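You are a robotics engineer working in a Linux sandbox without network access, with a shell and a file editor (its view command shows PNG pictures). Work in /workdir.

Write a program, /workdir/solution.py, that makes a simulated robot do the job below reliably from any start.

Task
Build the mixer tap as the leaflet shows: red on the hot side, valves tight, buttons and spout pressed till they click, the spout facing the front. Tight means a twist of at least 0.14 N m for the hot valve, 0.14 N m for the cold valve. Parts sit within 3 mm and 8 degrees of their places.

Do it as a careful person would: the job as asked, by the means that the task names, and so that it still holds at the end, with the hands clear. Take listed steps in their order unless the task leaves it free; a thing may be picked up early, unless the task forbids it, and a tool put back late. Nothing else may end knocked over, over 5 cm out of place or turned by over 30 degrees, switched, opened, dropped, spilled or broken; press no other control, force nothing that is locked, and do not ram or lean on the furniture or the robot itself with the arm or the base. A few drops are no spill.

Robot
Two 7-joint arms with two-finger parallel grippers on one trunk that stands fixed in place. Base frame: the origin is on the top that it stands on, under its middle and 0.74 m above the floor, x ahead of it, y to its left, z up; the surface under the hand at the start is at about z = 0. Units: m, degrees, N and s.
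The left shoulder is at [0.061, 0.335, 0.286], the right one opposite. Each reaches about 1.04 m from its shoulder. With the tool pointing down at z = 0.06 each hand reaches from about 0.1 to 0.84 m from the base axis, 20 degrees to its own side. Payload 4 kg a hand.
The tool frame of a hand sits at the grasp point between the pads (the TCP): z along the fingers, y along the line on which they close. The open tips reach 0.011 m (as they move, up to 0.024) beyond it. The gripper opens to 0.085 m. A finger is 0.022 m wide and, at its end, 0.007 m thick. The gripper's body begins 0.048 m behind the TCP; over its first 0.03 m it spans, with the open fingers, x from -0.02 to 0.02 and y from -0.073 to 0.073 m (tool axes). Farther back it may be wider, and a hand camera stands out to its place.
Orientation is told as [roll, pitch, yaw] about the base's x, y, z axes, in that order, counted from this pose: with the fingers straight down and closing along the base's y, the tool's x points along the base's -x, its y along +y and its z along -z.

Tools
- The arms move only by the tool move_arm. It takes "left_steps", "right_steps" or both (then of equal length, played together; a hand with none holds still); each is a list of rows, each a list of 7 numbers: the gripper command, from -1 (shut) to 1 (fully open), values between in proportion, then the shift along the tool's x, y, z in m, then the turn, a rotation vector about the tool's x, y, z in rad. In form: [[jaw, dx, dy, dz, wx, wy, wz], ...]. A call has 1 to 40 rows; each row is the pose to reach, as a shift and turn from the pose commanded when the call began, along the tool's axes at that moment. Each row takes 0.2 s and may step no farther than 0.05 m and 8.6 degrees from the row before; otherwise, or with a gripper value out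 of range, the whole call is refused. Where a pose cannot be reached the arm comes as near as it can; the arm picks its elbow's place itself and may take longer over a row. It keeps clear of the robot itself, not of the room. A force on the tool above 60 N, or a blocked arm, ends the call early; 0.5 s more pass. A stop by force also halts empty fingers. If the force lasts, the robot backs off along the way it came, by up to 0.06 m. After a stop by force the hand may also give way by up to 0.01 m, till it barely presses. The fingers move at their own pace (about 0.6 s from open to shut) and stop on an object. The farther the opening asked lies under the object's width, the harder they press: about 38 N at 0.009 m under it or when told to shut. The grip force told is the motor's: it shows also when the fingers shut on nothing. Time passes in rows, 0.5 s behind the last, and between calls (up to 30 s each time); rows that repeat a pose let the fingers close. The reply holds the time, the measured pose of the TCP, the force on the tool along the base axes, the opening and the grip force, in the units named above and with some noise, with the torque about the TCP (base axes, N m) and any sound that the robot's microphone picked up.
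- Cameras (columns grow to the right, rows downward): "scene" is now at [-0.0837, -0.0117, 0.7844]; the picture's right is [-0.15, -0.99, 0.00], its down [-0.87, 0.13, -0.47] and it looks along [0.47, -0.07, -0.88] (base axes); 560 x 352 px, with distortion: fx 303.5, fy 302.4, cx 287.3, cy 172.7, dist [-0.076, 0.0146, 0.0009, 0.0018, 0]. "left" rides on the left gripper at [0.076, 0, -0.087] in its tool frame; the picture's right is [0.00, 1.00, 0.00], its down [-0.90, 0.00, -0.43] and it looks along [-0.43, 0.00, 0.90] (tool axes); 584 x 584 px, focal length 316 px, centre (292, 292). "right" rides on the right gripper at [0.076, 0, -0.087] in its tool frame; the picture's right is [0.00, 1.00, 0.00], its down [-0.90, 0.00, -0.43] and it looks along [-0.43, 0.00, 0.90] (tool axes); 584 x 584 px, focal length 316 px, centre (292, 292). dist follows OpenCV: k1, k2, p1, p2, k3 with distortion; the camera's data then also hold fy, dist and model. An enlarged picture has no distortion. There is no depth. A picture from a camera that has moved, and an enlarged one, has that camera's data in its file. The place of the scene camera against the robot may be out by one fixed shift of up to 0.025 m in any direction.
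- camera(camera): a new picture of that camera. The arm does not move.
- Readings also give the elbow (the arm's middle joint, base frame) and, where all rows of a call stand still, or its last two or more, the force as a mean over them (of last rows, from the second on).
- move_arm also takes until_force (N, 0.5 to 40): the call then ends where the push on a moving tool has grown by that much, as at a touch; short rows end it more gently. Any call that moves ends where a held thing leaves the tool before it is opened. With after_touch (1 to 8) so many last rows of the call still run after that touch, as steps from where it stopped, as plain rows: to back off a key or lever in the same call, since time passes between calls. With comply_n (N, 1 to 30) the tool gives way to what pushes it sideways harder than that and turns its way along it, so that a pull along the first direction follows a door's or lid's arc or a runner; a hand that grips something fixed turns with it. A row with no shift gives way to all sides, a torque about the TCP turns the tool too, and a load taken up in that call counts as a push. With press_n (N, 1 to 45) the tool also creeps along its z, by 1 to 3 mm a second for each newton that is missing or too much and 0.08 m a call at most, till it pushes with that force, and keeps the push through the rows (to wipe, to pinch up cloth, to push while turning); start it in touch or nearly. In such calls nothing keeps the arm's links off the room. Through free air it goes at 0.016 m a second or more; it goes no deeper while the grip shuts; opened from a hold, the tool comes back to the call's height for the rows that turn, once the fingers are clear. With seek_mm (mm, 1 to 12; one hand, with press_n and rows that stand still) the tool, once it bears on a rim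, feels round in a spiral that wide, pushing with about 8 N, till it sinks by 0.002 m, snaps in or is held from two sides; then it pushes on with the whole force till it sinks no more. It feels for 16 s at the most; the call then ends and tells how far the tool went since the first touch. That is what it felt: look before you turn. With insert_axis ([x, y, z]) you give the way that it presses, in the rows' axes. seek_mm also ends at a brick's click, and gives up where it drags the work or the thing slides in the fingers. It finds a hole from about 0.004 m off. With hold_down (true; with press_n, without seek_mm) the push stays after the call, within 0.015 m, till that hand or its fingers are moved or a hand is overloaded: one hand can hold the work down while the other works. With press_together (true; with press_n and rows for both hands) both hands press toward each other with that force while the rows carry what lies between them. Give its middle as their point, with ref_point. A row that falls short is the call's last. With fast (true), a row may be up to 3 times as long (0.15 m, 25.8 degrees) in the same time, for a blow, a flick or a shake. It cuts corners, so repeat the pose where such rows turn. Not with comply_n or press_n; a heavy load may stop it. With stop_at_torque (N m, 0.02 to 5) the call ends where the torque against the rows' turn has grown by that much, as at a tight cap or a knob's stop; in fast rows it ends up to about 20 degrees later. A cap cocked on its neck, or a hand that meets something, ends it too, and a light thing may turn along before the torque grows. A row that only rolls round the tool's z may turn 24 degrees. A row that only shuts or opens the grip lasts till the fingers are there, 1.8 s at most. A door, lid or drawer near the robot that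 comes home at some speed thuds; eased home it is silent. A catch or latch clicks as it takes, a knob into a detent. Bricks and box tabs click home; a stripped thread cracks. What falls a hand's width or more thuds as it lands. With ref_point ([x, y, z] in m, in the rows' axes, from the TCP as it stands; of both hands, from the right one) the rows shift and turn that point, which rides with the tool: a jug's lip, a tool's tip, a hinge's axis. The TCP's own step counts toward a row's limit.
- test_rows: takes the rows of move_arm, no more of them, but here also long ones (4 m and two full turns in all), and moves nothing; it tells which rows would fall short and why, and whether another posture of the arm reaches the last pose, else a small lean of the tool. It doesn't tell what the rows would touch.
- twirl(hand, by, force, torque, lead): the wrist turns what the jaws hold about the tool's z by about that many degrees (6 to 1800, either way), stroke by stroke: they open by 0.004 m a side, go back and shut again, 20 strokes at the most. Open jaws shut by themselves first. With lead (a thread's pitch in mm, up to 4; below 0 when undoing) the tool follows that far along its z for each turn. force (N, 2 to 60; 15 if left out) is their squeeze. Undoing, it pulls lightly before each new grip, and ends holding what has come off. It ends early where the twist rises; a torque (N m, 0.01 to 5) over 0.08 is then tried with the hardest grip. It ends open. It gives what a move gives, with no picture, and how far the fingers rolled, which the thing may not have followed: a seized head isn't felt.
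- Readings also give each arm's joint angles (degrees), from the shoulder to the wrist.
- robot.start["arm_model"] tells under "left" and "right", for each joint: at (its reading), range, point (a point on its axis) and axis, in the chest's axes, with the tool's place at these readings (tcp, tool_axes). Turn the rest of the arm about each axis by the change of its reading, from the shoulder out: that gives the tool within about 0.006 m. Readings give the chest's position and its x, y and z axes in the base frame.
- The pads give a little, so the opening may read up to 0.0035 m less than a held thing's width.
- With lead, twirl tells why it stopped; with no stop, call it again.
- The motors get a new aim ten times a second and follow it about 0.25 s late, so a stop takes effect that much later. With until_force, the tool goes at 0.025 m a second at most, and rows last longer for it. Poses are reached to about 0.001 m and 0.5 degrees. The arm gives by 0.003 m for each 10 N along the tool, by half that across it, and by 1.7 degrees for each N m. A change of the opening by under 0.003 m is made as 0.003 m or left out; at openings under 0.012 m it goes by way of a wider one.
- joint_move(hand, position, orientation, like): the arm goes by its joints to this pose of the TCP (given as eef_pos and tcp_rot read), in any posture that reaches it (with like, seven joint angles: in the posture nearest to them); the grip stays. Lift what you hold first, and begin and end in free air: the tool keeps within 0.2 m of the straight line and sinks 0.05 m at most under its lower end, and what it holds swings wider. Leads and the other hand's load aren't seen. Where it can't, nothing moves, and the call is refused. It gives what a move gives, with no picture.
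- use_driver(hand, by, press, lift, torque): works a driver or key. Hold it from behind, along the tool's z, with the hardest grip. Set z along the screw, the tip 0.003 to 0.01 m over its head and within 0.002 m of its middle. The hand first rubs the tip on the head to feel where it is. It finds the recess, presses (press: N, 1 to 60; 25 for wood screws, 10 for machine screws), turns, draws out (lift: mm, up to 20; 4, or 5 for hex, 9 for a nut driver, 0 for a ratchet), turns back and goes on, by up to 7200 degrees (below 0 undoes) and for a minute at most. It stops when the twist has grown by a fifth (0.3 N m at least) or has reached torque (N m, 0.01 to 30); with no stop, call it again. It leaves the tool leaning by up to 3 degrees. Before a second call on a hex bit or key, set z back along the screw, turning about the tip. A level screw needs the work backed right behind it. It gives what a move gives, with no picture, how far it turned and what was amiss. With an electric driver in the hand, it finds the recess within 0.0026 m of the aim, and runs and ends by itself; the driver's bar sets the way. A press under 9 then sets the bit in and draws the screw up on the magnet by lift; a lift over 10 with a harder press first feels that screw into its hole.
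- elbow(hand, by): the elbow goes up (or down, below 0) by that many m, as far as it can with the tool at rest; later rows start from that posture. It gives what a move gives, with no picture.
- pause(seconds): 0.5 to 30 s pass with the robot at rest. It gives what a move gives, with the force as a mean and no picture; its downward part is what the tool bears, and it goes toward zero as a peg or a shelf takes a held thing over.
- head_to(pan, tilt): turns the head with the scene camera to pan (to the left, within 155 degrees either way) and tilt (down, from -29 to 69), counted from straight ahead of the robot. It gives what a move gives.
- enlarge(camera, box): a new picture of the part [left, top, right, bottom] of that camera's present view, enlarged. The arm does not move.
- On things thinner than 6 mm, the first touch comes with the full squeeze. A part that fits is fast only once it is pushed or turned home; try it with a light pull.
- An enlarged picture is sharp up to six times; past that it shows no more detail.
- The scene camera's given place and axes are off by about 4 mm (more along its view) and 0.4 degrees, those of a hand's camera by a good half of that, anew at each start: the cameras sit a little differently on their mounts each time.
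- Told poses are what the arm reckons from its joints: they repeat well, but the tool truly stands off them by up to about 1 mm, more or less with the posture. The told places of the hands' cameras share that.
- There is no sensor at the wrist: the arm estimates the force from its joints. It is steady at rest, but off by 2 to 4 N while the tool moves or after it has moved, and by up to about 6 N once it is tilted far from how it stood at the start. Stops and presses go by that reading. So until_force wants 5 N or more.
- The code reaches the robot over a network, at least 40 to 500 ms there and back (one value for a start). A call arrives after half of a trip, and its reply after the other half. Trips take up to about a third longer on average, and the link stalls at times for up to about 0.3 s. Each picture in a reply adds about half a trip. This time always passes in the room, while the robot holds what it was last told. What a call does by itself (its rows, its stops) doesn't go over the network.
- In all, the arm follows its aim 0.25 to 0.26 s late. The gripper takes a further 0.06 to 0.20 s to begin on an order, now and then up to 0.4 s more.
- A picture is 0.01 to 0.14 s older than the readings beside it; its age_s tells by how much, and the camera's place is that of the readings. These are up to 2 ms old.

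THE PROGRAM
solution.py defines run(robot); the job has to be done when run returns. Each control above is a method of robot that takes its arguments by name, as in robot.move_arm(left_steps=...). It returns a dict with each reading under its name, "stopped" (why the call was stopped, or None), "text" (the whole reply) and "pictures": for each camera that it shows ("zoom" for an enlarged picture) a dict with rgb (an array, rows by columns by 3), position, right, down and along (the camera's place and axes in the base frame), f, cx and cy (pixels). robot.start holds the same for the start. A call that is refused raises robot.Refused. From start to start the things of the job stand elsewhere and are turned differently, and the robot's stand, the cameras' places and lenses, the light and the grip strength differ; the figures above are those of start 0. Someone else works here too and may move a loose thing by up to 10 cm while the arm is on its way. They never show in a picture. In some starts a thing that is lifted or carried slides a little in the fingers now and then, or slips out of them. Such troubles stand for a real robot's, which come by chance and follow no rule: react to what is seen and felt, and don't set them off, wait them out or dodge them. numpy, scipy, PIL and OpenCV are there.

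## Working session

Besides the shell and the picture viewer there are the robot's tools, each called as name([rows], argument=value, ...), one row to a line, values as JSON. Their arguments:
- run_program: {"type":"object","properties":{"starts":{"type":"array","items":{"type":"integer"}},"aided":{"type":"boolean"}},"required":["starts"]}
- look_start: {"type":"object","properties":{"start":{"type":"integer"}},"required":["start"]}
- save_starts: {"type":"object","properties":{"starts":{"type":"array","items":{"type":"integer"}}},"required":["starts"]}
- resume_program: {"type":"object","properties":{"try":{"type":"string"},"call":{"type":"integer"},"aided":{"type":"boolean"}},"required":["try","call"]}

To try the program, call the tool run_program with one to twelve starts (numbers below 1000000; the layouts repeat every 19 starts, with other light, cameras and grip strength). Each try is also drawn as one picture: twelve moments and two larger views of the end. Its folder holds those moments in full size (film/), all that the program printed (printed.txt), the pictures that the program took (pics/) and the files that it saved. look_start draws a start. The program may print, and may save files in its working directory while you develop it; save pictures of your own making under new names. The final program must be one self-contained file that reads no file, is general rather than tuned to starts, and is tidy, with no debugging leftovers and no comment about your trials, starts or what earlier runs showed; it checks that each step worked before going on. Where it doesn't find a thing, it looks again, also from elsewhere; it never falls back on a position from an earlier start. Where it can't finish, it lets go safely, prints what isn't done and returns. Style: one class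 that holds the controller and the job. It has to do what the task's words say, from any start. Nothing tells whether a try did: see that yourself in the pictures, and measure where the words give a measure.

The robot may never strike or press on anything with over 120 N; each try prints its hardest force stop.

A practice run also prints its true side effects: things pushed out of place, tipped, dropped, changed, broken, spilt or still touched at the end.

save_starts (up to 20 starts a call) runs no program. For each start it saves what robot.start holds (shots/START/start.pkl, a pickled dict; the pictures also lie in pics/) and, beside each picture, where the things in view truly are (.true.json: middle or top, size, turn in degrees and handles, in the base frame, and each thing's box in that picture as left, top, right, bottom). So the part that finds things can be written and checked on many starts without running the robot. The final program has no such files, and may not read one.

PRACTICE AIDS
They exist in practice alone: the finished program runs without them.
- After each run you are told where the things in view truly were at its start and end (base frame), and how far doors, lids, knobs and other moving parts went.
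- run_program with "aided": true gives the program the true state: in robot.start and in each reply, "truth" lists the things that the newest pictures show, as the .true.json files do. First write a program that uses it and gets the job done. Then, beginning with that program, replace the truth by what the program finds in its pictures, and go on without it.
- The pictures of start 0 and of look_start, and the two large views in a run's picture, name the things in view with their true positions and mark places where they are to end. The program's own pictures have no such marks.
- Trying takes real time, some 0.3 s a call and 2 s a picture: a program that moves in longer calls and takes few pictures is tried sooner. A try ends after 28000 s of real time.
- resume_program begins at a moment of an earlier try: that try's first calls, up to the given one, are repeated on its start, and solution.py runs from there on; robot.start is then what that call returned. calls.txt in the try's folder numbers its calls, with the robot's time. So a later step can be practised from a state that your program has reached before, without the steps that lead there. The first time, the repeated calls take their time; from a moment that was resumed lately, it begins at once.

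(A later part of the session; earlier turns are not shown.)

```bash
cd /workdir; cat src/p1.py src/p2.py
```

```text
"""Builds the mixer tap that the leaflet shows.

Parts are found by fitting their drawn edges to the pictures, taken with a grasp that is planned
for wherever they lie, and put home by sight and touch. Each one is looked at again before the
next step begins.

Poses are 4 x 4 matrices. Lengths are in m and angles in degrees; the drawings of parts are in mm.
A RuntimeError stands for a setback from which a step may start over.
"""
from contextlib import suppress
from itertools import product
from types import SimpleNamespace as Record

import cv2
import numpy as np
from numpy.linalg import inv, norm
from scipy import ndimage
from scipy.spatial.transform import Rotation


# ---------------------------------------------------------------------------------- geometry

def unit(v):
    return v / (norm(v, axis=-1, keepdims=True) + 1e-12)


def shift(x=0.0, y=0.0, z=0.0):
    pose = np.eye(4)
    pose[:3, 3] = x, y, z
    return pose


def turn(axis, degrees):
    """The rotation, or the array of rotations, about the axis 'x', 'y' or 'z'."""
    angle = np.radians(degrees)
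    i, j = {'x': (1, 2), 'y': (2, 0), 'z': (0, 1)}[axis]
    pose = np.zeros(np.shape(angle) + (4, 4)) + np.eye(4)
    pose[..., i, i] = pose[..., j, j] = np.cos(angle)
    pose[..., j, i], pose[..., i, j] = np.sin(angle), -np.sin(angle)
    return pose


CIRCLE = turn('z', np.arange(0, 360, 20))[:, :3, 0]


def as_pose(step):
    """The pose of a shift and a rotation vector (rad)."""
    pose = shift(*step[:3])
    pose[:3, :3] = cv2.Rodrigues(np.array(step[3:6], float))[0]
    return pose


def as_step(pose):
    return np.r_[pose[:3, 3], Rotation.from_matrix(pose[:3, :3]).as_rotvec()]


def apart(a, b):
    """The distance and the angle between two poses."""
    step = as_step(inv(a) @ b)
    return norm(step[:3]), np.degrees(norm(step[3:]))


def moved(pose, points):
    return np.atleast_2d(points) @ np.swapaxes(pose[..., :3, :3], -1, -2) + pose[..., None, :3, 3]


def tilt_of(pose):
    return np.degrees(np.arccos(np.clip(pose[..., 2, 2], -1, 1)))


def heading_of(pose):
    return np.degrees(np.arctan2(pose[..., 1, 0] - pose[..., 0, 1], pose[..., 0, 0] + pose[..., 1, 1]))


def wrapped(degrees, period=360):
    return (degrees + period / 2) % period - period / 2


def cylinder_gaps(points, cylinders):
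    """Distances from points to the nearest of some cylinders, each a row of end, end, radius."""
    middle, span = (cylinders[:, :3] + cylinders[:, 3:6]) / 2, cylinders[:, 3:6] - cylinders[:, :3]
    axis = unit(span)
    along = points @ axis.T - (middle * axis).sum(1)
    square = (points ** 2).sum(-1)[..., None] - 2 * points @ middle.T + (middle ** 2).sum(1)
    side = np.sqrt(np.maximum(square - along ** 2, 0)) - cylinders[:, 6]
    end = abs(along) - norm(span, axis=1) / 2
    outside = np.hypot(np.maximum(side, 0), np.maximum(end, 0))
    return (outside + np.minimum(np.maximum(side, end), 0)).min(-1, initial=1.0)


def moved_cylinders(pose, cylinders):
    return np.c_[moved(pose, cylinders[:, :3]), moved(pose, cylinders[:, 3:6]), cylinders[:, 6]]


# --------------------------------------------------------------------------------- the robot

HANDS = {'left': 1, 'right': -1}
DOWN = turn('y', 180)
SHOULDER, UPPER_ARM, FOREARM, WRIST_TO_TCP = np.array([0.06, 0.33, 0.285]), 0.4208, 0.3143, 0.3095
JOINT_LOW = np.array([-160, -115, -160, 20, -160, -108, -163])
JOINT_HIGH = np.array([160, 115, 160, 139, 160, 108, 163])
SWIVELS = np.array([0, -15, 15, -32, 32, -55, 55])
FULLY_OPEN = 0.085
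HAND_CAMERA = shift(0.0758, 0, -0.0866) @ turn('y', -25.51) @ turn('z', 90)
TRUNK = np.array([[0, 0, 0, -0.05, 0, 0.85, 0.07],
                  [0.06, 0.33, 0, 0.06, 0.33, 0.34, 0.06],
                  [0.06, -0.33, 0, 0.06, -0.33, 0.34, 0.06]])


def mirrored(hand, pose):
    """The right arm is the mirror image of the left one."""
    mirror = np.diag([1.0, HANDS[hand], 1.0, 1.0])
    return mirror @ pose @ mirror


def links(hand, joints):
    """The poses of shoulder, elbow, wrist and tool at these joint angles."""
    j = np.moveaxis(joints, -1, 0)
    shoulder = shift(*SHOULDER) @ turn('z', -j[0]) @ turn('y', j[1]) @ turn('z', j[2])
    elbow = shoulder @ shift(z=UPPER_ARM) @ turn('y', j[3])
    wrist = elbow @ shift(z=FOREARM) @ turn('z', j[4]) @ turn('y', j[5]) @ turn('z', j[6] + 180)
    return [mirrored(hand, link) for link in (shoulder, elbow, wrist, wrist @ shift(z=WRIST_TO_TCP))]


def zyz_angles(pose):
    return np.stack([np.degrees(np.arctan2(pose[..., 1, 2], pose[..., 0, 2])), tilt_of(pose),
                     np.degrees(np.arctan2(pose[..., 2, 1], -pose[..., 2, 0]))], -1)


def postures(hand, tools):
    """For each tool pose, the joint angles of several postures and their strain (inf: no reach)."""
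    tools = mirrored(hand, tools)[:, None]
    x, y, z = np.moveaxis(tools[..., :3, 3] - WRIST_TO_TCP * tools[..., :3, 2] - SHOULDER, -1, 0)
    cosine = (x * x + y * y + z * z - UPPER_ARM ** 2 - FOREARM ** 2) / (2 * UPPER_ARM * FOREARM)
    bend = np.arccos(np.clip(cosine, -1, 1))
    lead = np.arctan2(FOREARM * np.sin(bend), UPPER_ARM + FOREARM * np.cos(bend))
    upper = (turn('z', np.degrees(np.arctan2(y, x))) @ turn('y', np.degrees(np.arctan2(np.hypot(x, y), z)))
             @ turn('z', SWIVELS) @ turn('y', -np.degrees(lead)))
    bend = np.degrees(bend) + 0 * SWIVELS
    shoulder = zyz_angles(upper)
    shoulder = np.where(abs(shoulder[..., 2:]) > 90, shoulder * [1, -1, 1] + [180, 0, 180], shoulder)
    wrist = zyz_angles(np.swapaxes(upper @ turn('y', bend), -1, -2) @ tools) - [0, 0, 180]
    joints = np.concatenate([shoulder * [-1, 1, 1], bend[..., None], wrist], -1)
    joints = wrapped(np.concatenate([joints, joints * [1, 1, 1, 1, 1, -1, 1] + [0, 0, 0, 0, 180, 0, 180]], 1))
    room = np.minimum(joints - JOINT_LOW, JOINT_HIGH - joints)
    strain = (0.4 * abs(np.tile(SWIVELS, 2)) + np.maximum([20, 20, 20, 5, 50, 15, 20] - room, 0).sum(-1)
              + 2 * np.maximum(18 - abs(joints[..., 5]), 0))
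    return joints, np.where(room.min(-1) > 0, strain, np.inf)


def path_through(route):
    """Joint angles in small steps through those of a route."""
    return np.concatenate([np.linspace(a, b, int(abs(b - a).max() / 3) + 2) for a, b in zip(route, route[1:])])


def arm_spheres(hand, joints):
    """Spheres (centres, radii) round the upper arm and the forearm."""
    shoulder, elbow = links(hand, joints)[:2]
    marks = np.outer([0.5, 0.75, 1], [0, 0, 1])
    return np.concatenate([moved(shoulder, marks * UPPER_ARM), moved(elbow, marks * FOREARM)], -2), 0.075


def arm_cylinders(hand, joints):
    """Cylinders round the upper arm, the forearm and the hand."""
    ends = [link[:3, 3] for link in links(hand, joints)]
    return np.array([np.r_[a + 0.05 * unit(a - b), b + 0.03 * unit(b - a), radius]
                     for a, b, radius in zip(ends, ends[1:], (0.06, 0.06, 0.095))])


def tip_reach(opening):
    """How far the fingertips stand beyond the TCP."""
    return 0.011 + (np.sqrt(0.057 ** 2 - (opening / 2 - 0.0049) ** 2) - 0.0428) * 13 / 14


def hand_spheres(opening, fingers=True):
    """Spheres (centres, radii) that make up the hand, in the tool frame."""
    half, tip = 500 * opening, 1000 * tip_reach(opening)
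    balls = [(0, 0, -z, 50) for z in (180, 220, 265, 310)] + [(0, 0, -105, 43), (0, 0, -140, 45)]
    balls += [(0, y, -68, 21) for y in (-22, 0, 22)] + [(55, y, -145, 27) for y in (-25, 0, 25)]
    balls += [(78, 0, -95, 24), (48, 0, -110, 24), (-40, 0, -90, 22)]
    for x, side in product((-7, 7), (-1, 1)):
        balls += [(x, side * (48 + half / 4), -62, 16), (x, side * (34 + half * 0.6), -44, 13),
                  (x, side * (half + 16), tip - 50, 12)]
    if fingers:
        for x, side in product((-1, 0, 1), (-1, 1)):
            balls += [(11 * x, side * (half + y), tip, 0) for y in (0, 7)]
            balls += [((11 - r) * x, side * (half + r), tip - back, r)
                      for back, r in ((4, 3.5), (11, 4), (19, 5), (28, 6.5), (38, 8.5))]
    balls = np.array(balls) / 1000
    return balls[:, :3], balls[:, 3]


def behind_fingers(points, opening):
    """Which of these points, in the hand camera's frame, the fingers hide."""
    half, tip = opening / 2, tip_reach(opening)
    eye = HAND_CAMERA[:3, 3]
    rays = points @ HAND_CAMERA[:3, :3].T + 1e-9
    rays[:, 1] = abs(rays[:, 1])
    hidden = np.zeros(len(points), bool)
    for low, high in (((-0.012, half - 0.0005, tip - 0.04), (0.012, half + 0.011, tip + 0.001)),
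                      ((-0.021, half - 0.004, -0.07), (0.021, half + 0.035, tip - 0.036)),
                      ((-0.021, -0.001, -0.1), (0.021, 0.075, -0.046))):
        a, b = (low - eye) / rays, (high - eye) / rays
        hidden |= np.minimum(a, b).max(1) < np.minimum(np.maximum(a, b).min(1), 1.02)
    return hidden


# ------------------------------------------------------------------------------------- sight

VOXEL = 0.0005
FINE = (2, 1.2, 0.7, 0.35)  # mm: the search widths of a close fit


def make_view(rgb, focal, centre, camera, opening=None):
    """A picture without distortion. The opening is that of the fingers in a hand's picture.

    Where the picture has a fourth channel and that is 0, its edges are ignored.
    """
    return Record(rgb=rgb, focal=focal, centre=np.array(centre), camera=camera, opening=opening, fields={})


def pixels(view, seen):
    """The pixels of points that are given in the camera's frame."""
    return view.centre + view.focal * seen[..., :2] / np.maximum(seen[..., 2:], 1e-3)


def project(view, points):
    return pixels(view, (points - view.camera[:3, 3]) @ view.camera[:3, :3])


def at_height(view, pixel, z):
    """The points at height z that these pixels show."""
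    ray = (pixel - view.centre) / view.focal @ view.camera[:3, :2].T + view.camera[:3, 2]
    return view.camera[:3, 3] + ray * (z - view.camera[2, 3]) / np.minimum(ray[..., 2:], -1e-3)


def magnification(view, point):
    """Pixels per metre at a point."""
    return view.focal / ((point - view.camera[:3, 3]) @ view.camera[:3, 2])


def sample(image, pixel):
    count = pixel.size // 2
    grid = np.zeros((count // 1024 * 1024 + 1024, 2), np.float32)
    grid[:count] = pixel.reshape(-1, 2) - 0.5
    values = cv2.remap(image, grid.reshape(-1, 1024, 2), None, cv2.INTER_LINEAR)
    return values.reshape(len(grid), -1)[:count].reshape(*pixel.shape[:-1], -1)


def cropped(view, point, radius, cell):
    """The part of a view round a point, with pixels no finer than cell."""
    scale, size = magnification(view, point), np.array(view.rgb.shape[1::-1])
    middle, shrink = project(view, point), min(1, 1 / (cell * scale))
    low = np.clip(middle - 1.25 * radius * scale, 0, size - 40).astype(int)
    high = np.clip(middle + 1.25 * radius * scale, low + 40, size).astype(int)
    rgb = cv2.resize(view.rgb[low[1]:high[1], low[0]:high[0]], None, fx=shrink, fy=shrink,
                     interpolation=cv2.INTER_AREA)
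    return make_view(rgb, view.focal * shrink, (view.centre - low) * shrink, view.camera, view.opening)


def blank_out(view, cylinders):
    """Has the edges ignored where these cylinders show in a view."""
    if view.rgb.shape[2] == 3:
        view.rgb = np.dstack([view.rgb, np.ones_like(view.rgb[..., 0])])
    mask = view.rgb[..., 3].copy()
    for a, b, radius in zip(cylinders[:, :3], cylinders[:, 3:6], cylinders[:, 6] + 0.003):
        rim = radius * CIRCLE[:, :2] @ np.linalg.svd([b - a])[2][1:]
        ends = np.r_[a + rim - 0.002 * unit(b - a), b + rim + 0.002 * unit(b - a)]
        if (magnification(view, ends) > 0).all():
            cv2.fillConvexPoly(mask, cv2.convexHull(project(view, ends).astype(np.int32)), 0)
    view.rgb[..., 3], view.fields = mask, {}


def stitched(tiles):
    """One view out of several enlarged ones that were taken from the same place."""
    focal, size = tiles[0].focal, np.array(tiles[0].rgb.shape[1::-1])
    low = np.min([-t.centre / t.focal for t in tiles], 0) * focal
    high = np.max([(size - t.centre) / t.focal for t in tiles], 0) * focal
    width, height = (int(n) for n in high - low)
    total = np.zeros((height, width, 4), np.float32)
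    for tile in tiles:
        feather = np.outer(*(np.bartlett(n + 2)[1:-1] ** 2 for n in tile.rgb.shape[:2]))[..., None]
        scale = focal / tile.focal
        warp = np.c_[scale * np.eye(2), (0.5 - tile.centre) * scale - low - 0.5]
        total += cv2.warpAffine(np.dstack([tile.rgb * feather, feather]).astype(np.float32), warp, (width, height))
    rgb = (total[..., :3] / np.maximum(total[..., 3:], 1e-20)).round().astype(np.uint8)
    return make_view(rgb, focal, -low, tiles[0].camera, tiles[0].opening)


def gradients(view):
    """The gradients of a view as vectors of twice their angle, and their energy."""
    image = cv2.GaussianBlur(16 * np.sqrt(view.rgb[..., :3].astype(np.float32) + 4), (0, 0), 0.8)
    gx, gy = cv2.Scharr(image, -1, 1, 0) / 32, cv2.Scharr(image, -1, 0, 1) / 32
    xx, yy, xy = (np.einsum('ijk,ijk->ij', a, b) for a, b in ((gx, gx), (gy, gy), (gx, gy)))
    return np.dstack([xx - yy, 2 * xy]) * view.rgb[..., 3:].min(2, initial=1, keepdims=True), xx + yy


def edge_field(view, blur=0.0):
    """The edges of a view as vectors of twice their angle, about 1 long whatever their contrast."""
    if 'sharp' not in view.fields:
        vectors, energy = gradients(view)
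        level = cv2.GaussianBlur(energy, (0, 0), 2.0) + 0.3 * energy + 3 * np.median(energy[::3, ::3]) + 1
        view.fields['sharp'] = vectors / level[..., None]
    octave = round(2 * np.log2(max(blur, 0.5)))
    if octave <= -2:
        return view.fields['sharp']
    if octave not in view.fields:
        gain = np.float32(np.sqrt(1 + 2.0 ** octave))
        view.fields[octave] = cv2.GaussianBlur(view.fields['sharp'], (0, 0), 2 ** (octave / 2)) * gain
    return view.fields[octave]


def doubled(normals):
    return np.stack([normals[:, 0] ** 2 - normals[:, 1] ** 2, 2 * normals[:, 0] * normals[:, 1]], 1)


def pattern_of(line):
    """What an outline expects of the edge field, less a share of what mere straight lines would give."""
    expected = doubled(line.normal)
    expected -= line.discount * line.weight @ expected / (line.weight.sum() + 1e-9)
    return expected * line.weight[:, None] / max(line.weight.sum(), 0.6 * line.total, 1e-9)


def make_shape(pieces, loops=(), gap=0.002, discount=1):
    """The edges of a thing made of turned pieces, and of closed loops of straight edges.

    A piece is a profile and its pose. The profile's corners run anticlockwise; each is radius and
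    height in mm, then optionally the weight of its rim and that of the outline of the next side.
    discount is the share in pattern_of.
    """
    rims, sides, hull, profiles = [], [], [], []
    for corners, pose in pieces:
        table = np.array([(corner + (1, 1))[:4] for corner in corners], float)
        profile = table[:, :2] / 1000
        runs = np.roll(profile, -1, 0) - profile
        normals = unit(runs[:, ::-1] * [1, -1])
        origin, (x, y, z) = pose[:3, 3], pose[:3, :3].T
        profiles.append((profile, origin, z))
        for i, (radius, height) in enumerate(profile):
            angles = np.linspace(0, 2 * np.pi, max(12, int(2 * np.pi * radius / gap)), endpoint=False)[:, None]
            out = np.cos(angles) * x + np.sin(angles) * y
            hull.append(origin + radius * out + height * z)
            if radius > 0 and table[i, 2] > 0:
                bisector = unit(normals[i] + normals[i - 1])
                rims.append(np.c_[hull[-1], np.cross(z, out), bisector[0] * out + bisector[1] * z,
                                  np.full(len(out), table[i, 2])])
            count = int(norm(runs[i]) / gap + 0.4)
            if normals[i, 0] > 0.1 and table[i, 3] > 0:
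                sides += [np.r_[profile[i] + runs[i] * (k + 0.5) / count, normals[i], table[i, 3], origin, x, y, z]
                          for k in range(count)]
    for loop in loops:
        loop = np.array(loop) / 1000
        for a, b in zip(loop, np.roll(loop, -1, 0)):
            rims.append([np.r_[p, unit(b - a), 0, 0, 1, 1] for p in np.linspace(a, b, int(norm(b - a) / gap / 2))])
    hull = np.concatenate(hull)
    low = hull.min(0) - 0.002
    solid = np.zeros(((hull.max(0) + 0.002 - low) / VOXEL).astype(int) + 1, bool)
    for profile, origin, axis in profiles:
        fill_turned(solid, low, profile, origin, axis)
    return Record(rims=np.concatenate(rims), sides=np.reshape(sides, (-1, 17)), low=low, solid=solid, discount=discount,
                  hull=hull[::max(1, len(hull) // 150)], middle=(hull.min(0) + hull.max(0)) / 2, sketches={})


def fill_turned(solid, low, profile, origin, axis):
    """Marks the voxels that lie inside one turned piece."""
    (radius, top), bottom = profile.max(0), profile[:, 1].min() - 0.001
    section = np.zeros((int((top - bottom) * 1e4) + 20, int(radius * 1e4) + 20), np.uint8)
    cv2.fillPoly(section, [np.round((profile - [0, bottom]) * 1e4).astype(np.int32)], 1)
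    ends, pad = origin + np.outer([bottom, top], axis), radius * np.sqrt(1.0001 - axis ** 2)
    first = np.maximum((ends.min(0) - pad - low) / VOXEL, 0).astype(int)
    last = np.minimum((ends.max(0) + pad - low) / VOXEL + 1, solid.shape).astype(int)
    grid = np.ix_(*[(low[k] + (np.arange(first[k], last[k]) + 0.5) * VOXEL - origin[k]).astype(np.float32)
                    for k in range(3)])
    z = sum(g * np.float32(a) for g, a in zip(grid, axis))
    r = np.sqrt(np.maximum(sum(g * g for g in grid) - z * z, 0))
    solid[tuple(map(slice, first, last))] |= section[
        np.clip(((z - np.float32(bottom)) * 1e4).astype(np.int16), 0, len(section) - 1),
        np.minimum((r * 1e4).astype(np.int16), section.shape[1] - 1)] > 0


def self_hidden(shape, points, eye):
    steps = np.arange(0.0005, 0.06, 0.0012)[:, None]
    cells = (((points - shape.low)[:, None] + unit(eye - points)[:, None] * steps) / VOXEL).astype(np.int32)
    return shape.solid.ravel()[np.ravel_multi_index(np.moveaxis(cells, -1, 0), shape.solid.shape, 'clip')].any(1)


def edges_from(shape, eye):
    """The rims and outlines that an eye sees: rows of point, tangent, outward normal and weight."""
    r, height, out, up, weight = shape.sides[:, :5].T[..., None]
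    origin, x, y, z = np.split(shape.sides[:, 5:], 4, 1)
    ex, ey, ez = (((eye - origin) * axis).sum(1, keepdims=True) for axis in (x, y, z))
    cosine = (out * r - up * (ez - height)) / (out * np.hypot(ex, ey) + 1e-9)
    edges = [shape.rims]
    for side in (1, -1):
        angle = np.arctan2(ey, ex) + side * np.arccos(np.clip(cosine, -1, 1))
        e = np.cos(angle) * x + np.sin(angle) * y
        rows = np.c_[origin + r * e + height * z, out * z - up * e, out * e + up * z, weight]
        edges.append(rows[abs(cosine[:, 0]) < 0.97])
    edges = np.concatenate(edges)
    return edges[~self_hidden(shape, edges[:, :3] + 0.0006 * edges[:, 6:9], eye)]


def sketch_from(shape, eye):
    """A thinned-out edges_from that is kept for all eyes in about that direction."""
    key = (*np.round(6 * unit(eye - shape.middle)), norm(eye) < 0.45)
    if key not in shape.sketches:
        edges = edges_from(shape, shape.middle + unit(np.array(key[:3])) * (0.2 if key[3] else 0.8))
        shape.sketches[key] = edges[::len(edges) // 130 + 1].astype(np.float32)
    return shape.sketches[key]


def outline(shape, view, seen_pose, edges_of=edges_from):
    """Where the edges of a shape, posed in the camera's frame, fall in a view."""
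    rotation, position = seen_pose[:3, :3], seen_pose[:3, 3]
    edges = edges_of(shape, -position @ rotation)
    seen = edges[:, :3] @ rotation.T + position
    pixel, scale = pixels(view, seen), view.focal / seen[:, 2]
    tangent = 1e4 * (pixels(view, seen + 1e-4 * edges[:, 3:6] @ rotation.T) - pixel)
    length = np.hypot(*tangent.T) + 1e-9
    weight = edges[:, 9] * np.minimum(length / scale, 1)
    keep = (pixel > 3).all(1) & (pixel < np.array(view.rgb.shape[1::-1]) - 3).all(1) & (weight > 0.05)
    if view.opening is not None:
        keep &= ~behind_fingers(seen, view.opening)
    return Record(points=edges[keep, :3], pixel=pixel[keep], weight=weight[keep], scale=scale[keep],
                  normal=(tangent[:, ::-1] * [1, -1] / length[:, None])[keep], total=weight.sum(),
                  discount=shape.discount)


def support(shape, view, seen_pose):
    """How well a view bears out the edges of a posed shape: 0 by chance, near 1 at best."""
    line = outline(shape, view, seen_pose)
    if len(line.pixel) < 12:
        return 0.0
    found = sample(edge_field(view, 0.0002 * line.scale.mean()), line.pixel)
    return float((found / np.maximum(norm(found, axis=1), 1)[:, None] * pattern_of(line)).sum())


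def align(shape, views, seen_pose, spread, widths):
    """The numbers x with which seen_pose(x, view) lays the shape's edges best on those of the views.

    spread tells how far each number may lie from 0; widths (mm) narrow the search round by round.
    """
    spread = np.asarray(spread, float)
    x, steps = np.zeros(len(spread)), np.linspace(-3, 3, 31)
    for width in np.array(widths) / 1000:
        slopes, profiles, weights = [], [], []
        for view in views:
            line = outline(shape, view, seen_pose(x, view))
            if len(line.pixel) < 8:
                continue
            nudged = pixels(view, moved(np.array([seen_pose(x + d, view) for d in 1e-5 * np.eye(len(x))]), line.points))
            slopes.append((((nudged - line.pixel) * line.normal).sum(2) * 1e5 / line.scale / width).T)
            across = line.pixel[:, None] + (line.normal * line.scale[:, None] * width)[:, None] * steps[:, None]
            found = sample(edge_field(view, 0.15 * width * line.scale.mean()), across)
            profiles.append(np.maximum((found * doubled(line.normal)[:, None]).sum(2), 0) ** 2)
            weights.append(line.weight)
        if not slopes:
            break
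        slopes, profiles, weights = map(np.concatenate, (slopes, profiles, weights))
        change = np.zeros(len(x))
        for sigma in (1.2, 1, 0.8, 0.7, 0.6, 0.5, 0.45, 0.4, 0.4, 0.4):
            votes = profiles * np.exp(-0.5 * ((steps - (slopes @ change)[:, None]) / sigma) ** 2)
            mass = votes.sum(1)
            pull = slopes.T * (0.1 * weights * mass / (mass + 0.3) / sigma ** 2)
            change = np.linalg.solve(pull @ slopes + np.diag(spread ** -2),
                                     pull @ (votes @ steps / (mass + 1e-9)) - x / spread ** 2)
        x = x + change
    return x


def fit(shape, views, pose, spread, widths=FINE, about=None):
    """Refines a pose. Gives the new one and its support in each view.

    spread is that of its shift, and of its turn (rad) about its middle or the given point. The shape may look
    a little larger or smaller than drawn, so its size tells its distance only roughly.
    """
    pivot = shift(*moved(pose, shape.middle if about is None else about)[0])
    local = inv(pivot) @ pose
    seen_pivot = {id(view): inv(view.camera) @ pivot for view in views}

    def seen_pose(x, view):
        return seen_pivot[id(view)] @ as_pose(x) @ np.diag([1 + x[6]] * 3 + [1]) @ local

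    x = align(shape, views, seen_pose, [*spread, 0.008], widths)
    return pivot @ as_pose(x) @ local, [support(shape, view, seen_pose(x, view)) for view in views]


def slide_over(shape, view, poses, reach, level=True):
    """Slides each pose over a view by up to reach, level or else across the view. Gives its best place and score."""
    middles = moved(poses, shape.middle)[:, 0]
    span = 2 * int(reach * magnification(view, middles[0]) / 2 + 1)
    field = np.pad(edge_field(view, 1.4), ((span, span), (span, span), (0, 0))).view(np.complex64)[..., 0]
    windows = np.lib.stride_tricks.sliding_window_view(field, (2 * span + 1,) * 2)[..., ::2, ::2]
    slides, scores = np.zeros((len(poses), 2)), np.zeros(len(poses))
    for i, seen_pose in enumerate(inv(view.camera) @ poses):
        line = outline(shape, view, seen_pose, sketch_from)
        columns, rows = line.pixel.astype(int).T
        match = np.einsum('i,ijk', (pattern_of(line) @ [1, -1j]).astype(np.complex64), windows[rows, columns]).real
        scores[i], slides[i] = match.max(), np.unravel_index(match.argmax(), match.shape)[::-1]
    poses, slides = poses.copy(), 2 * slides - span
    poses[:, :3, 3] += (at_height(view, project(view, middles) + slides, middles[:, 2:]) - middles if level
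                        else slides @ view.camera[:3, :2].T / magnification(view, middles)[:, None])
    return poses, scores


def busy_spots(view, size, z=0.025):
    """Places at height z where bold edges of many directions crowd within size, and how densely."""
    if 'bold' not in view.fields:
        vectors, energy = gradients(view)
        bold = np.dstack([vectors, norm(vectors, axis=2)]) / (energy[..., None] + 100)
        view.fields['bold'] = cv2.resize(bold, None, fx=0.25, fy=0.25, interpolation=cv2.INTER_AREA)
    scale = magnification(view, at_height(view, np.array(view.rgb.shape[1::-1]) / 2, z))
    smooth = cv2.GaussianBlur(view.fields['bold'], (0, 0), 0.4 * size * scale / 4)
    crowd = smooth[..., 2] - norm(smooth[..., :2], axis=2)
    peaks = crowd == ndimage.maximum_filter(crowd, int(size * scale / 4) + 3)
    return at_height(view, 4 * np.argwhere(peaks)[:, ::-1] + 2, z), crowd[peaks] / crowd.max()


def hue_at(view, points):
    """'red' or 'blue' if many of these points look so, else None."""
    if len(points) < 3:
        return None
    red, green, blue = np.log(sample(view.rgb, project(view, points))[:, :3] + 8.0).T
    shares = {'red': np.mean(red - green > np.maximum(0.3, 0.15 + 0.5 * (green - blue))),
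              'blue': np.mean(2 * blue - red - green > 0.5)}
    return max(shares, key=shares.get) if max(shares.values()) > 0.25 else None


def is_wood(rgb):
    """Tells the warm table top from the board, the paper and the walls."""
    warmth = np.log(rgb[..., 0] + 8.0) - np.log(rgb[..., 2] + 8.0)
    return warmth > np.percentile(warmth, 90) - 0.35
```

```bash
cd /workdir; cat src/p3.py
```

```text
# ------------------------------------------------------------------------ the tap and its bench
# The bench frame lies on the table under the middle of the tap body, with the front toward -x.
# A part's frame lies in the middle of its foot, with z up along its axis.

HERE = np.eye(4)
SEAT_SPAN = 0.076
BOARD_MIDDLE, BOARD_SIZE = 0.06, (0.26, 0.68)
SIDE_WALL, BACK_WALL, FRONT_EDGE = 0.595, 0.43, -0.365
SURE_WIDTH = 0.49  # room to either side of the robot that is taken to be free till the bench is found
LEAFLET_SLOPE, LEAFLET_WIDTH, LEAFLET_TOP = np.radians(58), 0.42, 0.27
# Blocks that stand on the table, as middle x and y, half sizes and top: board, body, its plate, the spout's
# cradle, and the rests of washers and valves.
BLOCKS = np.array([(60, 0, 130, 340, 12), (0, 0, 45, 125, 38), (0, 0, 28, 104, 48),
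                   (90.5, 94, 17, 4, 20), (90.5, 23, 17, 4, 20), (135, -34, 4, 17, 20),
                   (-25, 185, 10.5, 10.5, 21), (-25, -185, 10.5, 10.5, 21),
                   (50, 185, 8, 8, 14.5), (50, -185, 8, 8, 14.5)]) / 1000


def upright(x, y, *steps):
    """Cylinders on one upright axis, each given as radius, foot and top in mm."""
    return [(x, y, foot, x, y, top, radius) for radius, foot, top in steps]


BOSS_POSTS = np.array(upright(0, 0, (16, 0, 78)) + [
    post for y in (-76, 76) for post in upright(0, y, (18.3, 0, 66), (11, 0, 68.8))]) / 1000
RESTS = np.array([(x, y, 0) for x in (-25, 50) for y in (-185, 185)]) / 1000
POSTS = np.r_[BOSS_POSTS, np.array([
    post for side in (-1, 1) for post in upright(-25, 185 * side, (15, 0, 21), (11, 0, 25))
    + upright(50, 185 * side, (12.5, 0, 28.5)) + upright(60, 275 * side, (4, 0, 24))]) / 1000]

SEAT = [(8.5, 46, 0), (19, 46, 0), (19, 64.5), (17.5, 66), (11, 66, 0.7), (11, 68.3, 0.7), (10.5, 68.8, 0.7),
        (9, 68.8), (8.5, 68.3)]
SOCKET = [(8.5, 46, 0), (16, 46, 0), (16, 76.8), (14.8, 78), (9.7, 78), (8.5, 76.8)]
WASHER = [(12, 0.1, 0.3), (16.5, 0.1, 0.3), (17, 0.6), (17, 3.4), (16.5, 3.9, 0.5), (12, 3.9, 0.5), (11.5, 3.4),
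          (11.5, 0.6)]
STEM = [(0, 34.7), (4, 34.7, 0.5), (4, 61.5, 0.5), (3, 63.2, 0.5), (0, 63.2)]
VALVE = [(0, 0), (6, 0, 0.5), (7, 1, 0.5), (7, 14.5, 0), (14.5, 14.5, 0), (14.9, 15.7), (14, 18, 0, 0), (14, 31.8, 1.5),
         (13.2, 34.7)] + STEM[1:]
COVER = [(20, 0), (24.6, 0, 0.5), (24.6, 3.7), (22.7, 5.5), (22.8, 35.2, 0), (22, 38.4, 0), (19.6, 41.9), (18.4, 42.6),
         (12.8, 47), (5.5, 47), (5.5, 44.3, 0.5), (20, 36, 0)]
HUB = [(5.7, 0), (9.8, 0), (11, 1.2), (11, 16.8), (9.8, 18), (5.7, 18), (4.5, 16.8), (4.5, 1.2)]
SPOKE = [(0, 10), (4.2, 10, 0), (3.7, 19, 0), (5, 22, 0), (5.8, 24.5, 0), (4.6, 26.5, 0), (3.1, 28.2, 0.5), (0, 28.2)]
BUTTON = [(4.2, 0), (9.9, 0, 0.5), (10.5, 0.5), (10.5, 5.8), (9.7, 6.1, 0.7, 0), (9.7, 8, 0, 0), (10.5, 8.6),
          (10.5, 8.9), (8.2, 12), (0, 12), (0, 6), (4.2, 6, 0)]
RING = [(17, 0), (24, 0), (24, 7.7), (19.6, 14), (16.8, 14)]
RISER = [(0, 0), (6.6, 0), (7.6, 1), (7.6, 5), (7.6, 7), (7.6, 12), (7.6, 13.8), (7.6, 22, 0.5), (12.2, 22, 0.5),
         (13.2, 23), (13.2, 28.6), (12.2, 29.6), (9.4, 29.6, 0.5), (9.4, 134, 0), (0, 134)]
STANDING_RISER = [(0, 29.6), (9.4, 29.6, 0), (9.4, 134, 0), (0, 134)]
OUTLET = [(0, 0), (10.5, 0), (11.5, 1), (11.5, 19), (0, 19)]
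BEND = [(0, -7.7), (9.4, -7.7, 0), (9.4, 7.7, 0), (0, 7.7)]

BOSSES = [(SOCKET, HERE), (SEAT, shift(y=SEAT_SPAN)), (SEAT, shift(y=-SEAT_SPAN))]
SPOKES = [(SPOKE, shift(z=0.0115) @ turn('z', a) @ turn('y', 90)) for a in (0, 90, 180, 270)]
ARC = [(BEND, shift(-0.0438, 0, 0.134) @ turn('y', -a) @ shift(0.0433)) for a in range(9, 180, 18)]
SPOUT = [(RISER, HERE), (OUTLET, shift(-0.0876, 0, 0.11))] + ARC

STANDING_SPOUT = make_shape([(STANDING_RISER, HERE)] + SPOUT[1:], discount=0.25)
CAPPED_HANDLE = make_shape([(HUB, HERE), (BUTTON, shift(z=0.019))] + SPOKES)
BODY = make_shape(BOSSES)
BENCH = make_shape(BOSSES, [[(x + dx * a, y + dy * b, top) for a, b in ((-1, -1), (1, -1), (1, 1), (-1, 1))]
                            for x, y, dx, dy, top in 1000 * BLOCKS[:2]], gap=0.003)
DOTS = {side: np.array([(-35.6 + x, 91.5 * side + y, 38) for x, y in product((-2, 0, 2), repeat=2)]) / 1000
        for side in (-1, 1)}

LEANS = (0, 10, 20, 32, 45, 55, 65, 80, 90, 115, 125, 135, 160, 180)


def grips(width, height, depths, leans=LEANS, spins=(0,), shifts=(0,), about=HERE, cost=0):
    """Ways to hold a part, each with the tool's pose in the part's frame.

    The jaws close across the part's axis (or that of the pose about), at the given height and spin. The
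    fingers lean from that axis, reach past it by one of the depths, and may be shifted sideways (all in mm).
    """
    return [Record(width=width / 1000,
                   cost=cost + 1.5 * min(abs(lean), 90) + 25 * depths.index(depth) + 3 * abs(aside),
                   tool=(about @ turn('z', spin) @ shift(z=height / 1000) @ turn('y', lean) @ DOWN
                         @ shift(aside / 1000, 0, depth / 1000 - tip_reach(width / 1000))))
            for spin, lean, depth, aside in product(spins, sorted({*leans, *(-a for a in leans)}), depths, shifts)
            if lean or not aside]


def make_kind(name, pieces, solids, holds, onto, home, entry, tilts, lays, spins=(0,), tint=None, **traits):
    """A kind of part.

    onto lists the profiles that show at its place, each with its height. home and entry are the
    heights of its foot when it is put there, and where it first meets the tap. It may be found resting
    at the tilts and spins given, and be laid down at the tilts in lays. tint lists radius and height of
    rings just over its red or blue.
    """
    shape = make_shape(pieces)
    size = norm(shape.hull - shape.middle, axis=1).max()
    cell = float(np.clip(size / 30, 0.0006, 0.002))
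    rests = [turn('z', heading) @ turn('y', tilt) @ turn('z', spin) for tilt, spin in product(tilts, spins)
             for heading in np.linspace(0, 360, int(0.9 * np.sin(np.radians(tilt)) * size / cell + 1), False)]
    rings = tint and np.concatenate([radius * CIRCLE + [0, 0, z] for radius, z in tint]) / 1000
    traits = {'period': 15,           # a spin by this much makes no difference to it
              'aligned': False,       # whether it has to end square with the body
              'headings': range(0, 360, traits.get('period', 15)),  # at which it may be put on
              'racked': False,        # whether it comes on a rest
              'fastening': None,
              'travel': 0,            # how far its fastening draws it in
              'overshoot': 0.004,     # how far under its home the hand aims in putting it on
              'slack': 0.002,         # by how much its height on its place may seem to differ
              'play': 0.002,          # how far off the middle it still finds its way on
              'stand_off': 0.05,      # how far behind a grasp the open hand is clear of it
              'seated_grips': holds,  # for turning and fastening it on its place
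              'rough_grips': [],      # good enough only for laying it down elsewhere
              'colours': ('red', 'blue') if tint else (None, None), **traits}
    return Record(name=name, shape=shape, size=size, cell=cell, solids=np.array(solids) / 1000, grips=holds,
                  place=make_shape([(profile, shift(z=z / 1000)) for profile, z in onto]), home=home / 1000,
                  entry=entry / 1000, rests=np.array(rests), lays=lays, spins=spins, tint=rings, **traits)


ASIDE = (0, -6, 6)
KINDS = [
    make_kind('washer', [(WASHER, HERE)], upright(0, 0, (17, 0, 4)),
              grips(34, 2, (2.2, 1.5, 0.8), LEANS[:4], shifts=ASIDE), [(SEAT, 0)], 66, 68.8,
              (0, 20, 40, 65, 90), (0, 45), tint=[(14.5, 4.7), (14.5, -0.7), (17.5, 2)], colours=('red', 'red'),
              racked=True, slack=0.0015, play=0.001, rough_grips=grips(34, 2, (6,), (45, 65, 90, 115))),
    make_kind('valve', [(VALVE, HERE)], upright(0, 0, (8, 0, 15), (15.5, 14.5, 35), (4, 35, 63)),
              grips(27.5, 26, (6, 3), LEANS[:9]), [(SEAT, 0), (WASHER, 66)], 61, 70,
              (0, 72, 90, 108), (90,), tint=[(7, 35.5), (11.5, 35.5), (14.3, 33.5)], period=60, fastening='thread',
              racked=True, travel=0.0045, overshoot=0.0085, seated_grips=grips(27.5, 26, (6, 3), (0,)),
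              rough_grips=grips(27.5, 26, (6, 3), (108, 125)) + grips(14, 4, (4,), (72, 90, 108), cost=20)
              + grips(8, 52, (3,), (72, 90, 108), cost=40)
              + grips(63, 0, (3,), (0, 20), (90,), about=shift(z=0.0316) @ turn('y', 90), cost=160)),
    make_kind('cover', [(COVER, HERE)], upright(0, 0, (23.5, 0, 41), (17, 41, 47)),
              grips(47, 28, (10, 5)), [(SEAT, 0), (VALVE, 56.5)], 48, 78,
              (0, 15, 30, 45, 90, 180), (0, 90)),
    make_kind('handle', [(HUB, HERE)] + SPOKES,
              upright(0, 0, (11, 0, 18)) + [(-28.5, 0, 11.5, 28.5, 0, 11.5, 5.5), (0, -28.5, 11.5, 0, 28.5, 11.5, 5.5)],
              grips(36, 11.5, (8.5, 5), (0, 10), [45]) + grips(38, 11.5, (8.5, 7), (20,), [45])
              + grips(41.5, 11.5, (9.5,), (32,), [45], cost=30) + grips(57, 11.5, (7, 4), shifts=ASIDE, cost=30),
              [(COVER, 48), (STEM, 56.5)], 95, 119.5,
              (0, 15, 30, 45, 150, 180), (0, 35, 50, 65, 75), range(0, 90, 15), period=90, aligned=True,
              rough_grips=grips(36, 11.5, (5,), (180,), [45]) + grips(57, 11.5, (3,), (115, 125), shifts=(-8, 8))
              + [grip for roll in (0, -15, 15, -30, 30, 180)
                 for grip in grips(11.6, 0, (5, 3), (0, 20), (0, 180), cost=abs(roll),
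                                   about=shift(0.027, 0, 0.0115) @ turn('x', roll))]),
    make_kind('button', [(BUTTON, HERE)], upright(0, 0, (10.5, 0, 12)),
              grips(21, 6, (4.2, 2.5), shifts=ASIDE), [(HUB, 95), (STEM, 56.5)], 114, 119.5,
              (0, 25, 90, 180), (0, 35, 50, 90), tint=[(5, 12.7), (9.3, 11.6), (10.7, 9.7)], fastening='snap',
              slack=0.0025, play=0.0015),
    make_kind('ring', [(RING, HERE)], upright(0, 0, (24, 0, 14)),
              grips(48, 6, (4, 2.5), shifts=ASIDE), [(SOCKET, 0)], 48, 78,
              (0, 15, 30, 45, 160, 180), (0, 35, 50, 65), play=0.0015),
    make_kind('spout', SPOUT,
              upright(0, 0, (8, 0, 22), (13.5, 22, 30), (10, 30, 134)) + upright(-88, 0, (11.5, 110, 134))
              + [(*1000 * moved(pose, np.array([[0, 0, -0.008], [0, 0, 0.008]])).ravel(), 10) for _, pose in ARC],
              grips(19.5, 102, (13, 10, 7, 4), (40, 50, 65, 80, 90), (-90, 90)), [(SOCKET, 0), (RING, 48)], 58, 78,
              (90,), (90,), (-90, 90), period=360, aligned=True, headings=range(-75, 76, 15), fastening='snap',
              travel=0.0015, overshoot=-0.001, slack=0.004, stand_off=0.08,
              seated_grips=grips(19.5, 140, (12,), (0,), (0, 180)))]


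def leaflet_in(view, bench):
    """The frame in the middle of the leaflet's foot, in that of the bench: where paper begins and wood ends."""
    across = np.arange(-0.25, 0.251, 0.005)
    frames = np.array([shift(x, y) @ turn('z', yaw) for x, y, yaw in
                       product(np.arange(0.2, 0.26, 0.003), np.arange(-0.15, 0.151, 0.006), range(-5, 6))])
    strips = np.array([[(x, y, z) for y in across] for x, z in ((-0.005, 0), (0.004, 0.006), (0.025, 0.035))])
    points = moved(bench @ frames, strips.reshape(-1, 3))
    before, on, above = np.split(~is_wood(sample(view.rgb, project(view, points))), 3, 1)
    within = abs(across) < LEAFLET_WIDTH / 2
    return frames[np.argmax(1.0 * (on & ~before) @ within + above @ (2.0 * within - 1))]


def sides_of(kind):
    return (0,) if kind.name in ('ring', 'spout') else (1, -1)


def make_steps(hot_side):
    """The leaflet's steps in order. The sides of a pair take turns at coming first, which saves a change of hands."""
    steps, below = [], {}
    for number, kind in enumerate(KINDS):
        for side in sides_of(kind)[::(-1) ** number]:
            axis = shift(y=side * SEAT_SPAN)
            steps.append(Record(kind=kind, title={hot_side: 'hot ', -hot_side: 'cold ', 0: ''}[side] + kind.name,
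                                tint=kind.colours[side != hot_side], axis=axis, below=below.get(side),
                                place=axis @ shift(z=kind.home),
                                goals=axis @ shift(z=kind.home) @ turn('z', kind.headings),
                                captive=STANDING_SPOUT if kind.name == 'spout' else None,
                                part=None, fast=False, done=False, tries=0, turnovers=0))
            below[side] = steps[-1]
    return steps


def make_part(kind, pose, tint=None, evidence=0):
    """A loose part. Once on its place it has a step; views holds each hand's latest pictures of it."""
    return Record(kind=kind, pose=pose, tint=tint, evidence=evidence, step=None, views={}, failures=0)


def middle_of(kind, pose):
    return moved(pose, kind.shape.middle)[..., 0, :]


def solids_of(part):
    return moved_cylinders(part.pose, part.kind.solids)


def followed(kind, before, after):
    """The least motion that takes a part from one pose to another, given its symmetry."""
    period = kind.period if kind.aligned else 1e-3
    spin = heading_of(inv(before) @ after)
    return after @ turn('z', wrapped(spin, period) - spin) @ inv(before)


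def slid_poses(kind, pose, pads):
    """Poses into which a held part may have slid, or swung about the line on which the pads close."""
    step = min(np.degrees(0.005 / kind.size), 9)
    swings = pads @ turn('y', np.arange(-36, 36.1, step)) @ inv(pads) @ pose
    spins = turn('z', np.arange(-60, 61, 12) if kind.period == 360 else [0])
    drops = [shift(*drop * way) for drop, way in product(np.arange(-0.004, 0.03, 2 * kind.cell + 0.003),
                                                         (pads[:3, 2], DOWN[:3, 2]))]
    return (np.array(drops)[:, None, None] @ swings[:, None] @ spins).reshape(-1, 4, 4)


def tint_of(kind, pose, view):
    if kind.tint is None:
        return None
    eye = moved(inv(pose), view.camera[:3, 3])[0]
    hue = hue_at(view, moved(pose, kind.tint[~self_hidden(kind.shape, kind.tint, eye)]))
    return hue if hue in kind.colours else None


def favour(poses):
    """A head start for the poses in which parts rest most often: upright, or else lying or upside down."""
    tilt = tilt_of(poses)
    return 0.05 * (tilt < 8) + 0.04 * (abs(wrapped(tilt, 90)) < 8)


def varied_best(poses, scores, count):
    """The best few of some scored poses that are not alike."""
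    chosen = []
    for i in np.argsort(-scores)[:12 * count]:
        if len(chosen) < count and all(poses[i, :3, 2] @ poses[j, :3, 2] < 0.97
                                       or norm(poses[i, :3, 3] - poses[j, :3, 3]) > 0.004 for j in chosen):
            chosen.append(i)
    return poses[chosen], scores[chosen]


def best_fit(kind, views, guesses, rise, tip, widths=FINE, floor=None):
    """The pose of a resting part, fitted from the best of some guesses, and its support in the last view.

    rise and tip tell how far off its height and its tilt (rad) may be. A part that nearly stands
    upright or on its head is taken to do so, and one that is near the floor to rest on it.
    """
    def fitted(guess, height, tilt):
        new, supports = fit(kind.shape, views, guess, [0.006, 0.006, height, tilt, tilt, 0.2], widths)
        return Record(pose=new, seen=supports[-1], merit=np.mean(supports))

    def standing(found):
        colourless = kind.tint is not None and tilt_of(found.pose) < 50 and not tint_of(kind, found.pose, views[-1])
        return found.merit + favour(found.pose) - 0.1 * colourless

    best = max((fitted(guess, rise, tip) for guess in guesses), key=standing)
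    pose, middle = best.pose, middle_of(kind, best.pose)
    if abs(wrapped(tilt_of(pose), 180)) < 10:
        righting = as_pose(np.r_[middle, np.cross(pose[:3, 2], [0, 0, np.sign(pose[2, 2])])])
        pose, tip = righting @ shift(*-middle) @ pose, 1e-6
    hull = moved(pose, kind.shape.hull)
    foot = hull[:, 2].min()
    sink = floor(hull[hull[:, 2] < foot + 0.002]).max() - foot if floor else np.inf
    if abs(sink) < 0.006:
        ray = middle - views[-1].camera[:3, 3]
        pose, rise = shift(*sink * ray / ray[2]) @ pose, 0.0003 + 0.006 * tip
    settled = fitted(pose, rise, tip)
    best = settled if settled.merit > best.merit - 0.05 else best
    return best.pose, best.seen


def captive_fit(shape, kind, view, place, heading):
    """The pose and the support of a part that can only turn and rock on its place, probably at this heading."""
    poses = place @ turn('z', [heading, *range(0, kind.period, 5)])
    near = cropped(view, moved(place, shape.middle * [0, 0, 1])[0], 1.3 * kind.size, kind.cell)
    scores = slide_over(shape, near, poses, 0.004, False)[1]
    fits = [fit(shape, [view], guess, [0.0005, 0.0005, 0.0005, 0.02, 0.02, 0.1], (4, *FINE), np.array([0, 0, 0.012]))
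            for guess in poses[[0, scores.argmax()]]]
    pose, (seen,) = max(fits, key=lambda result: result[1])
    return pose, seen
```

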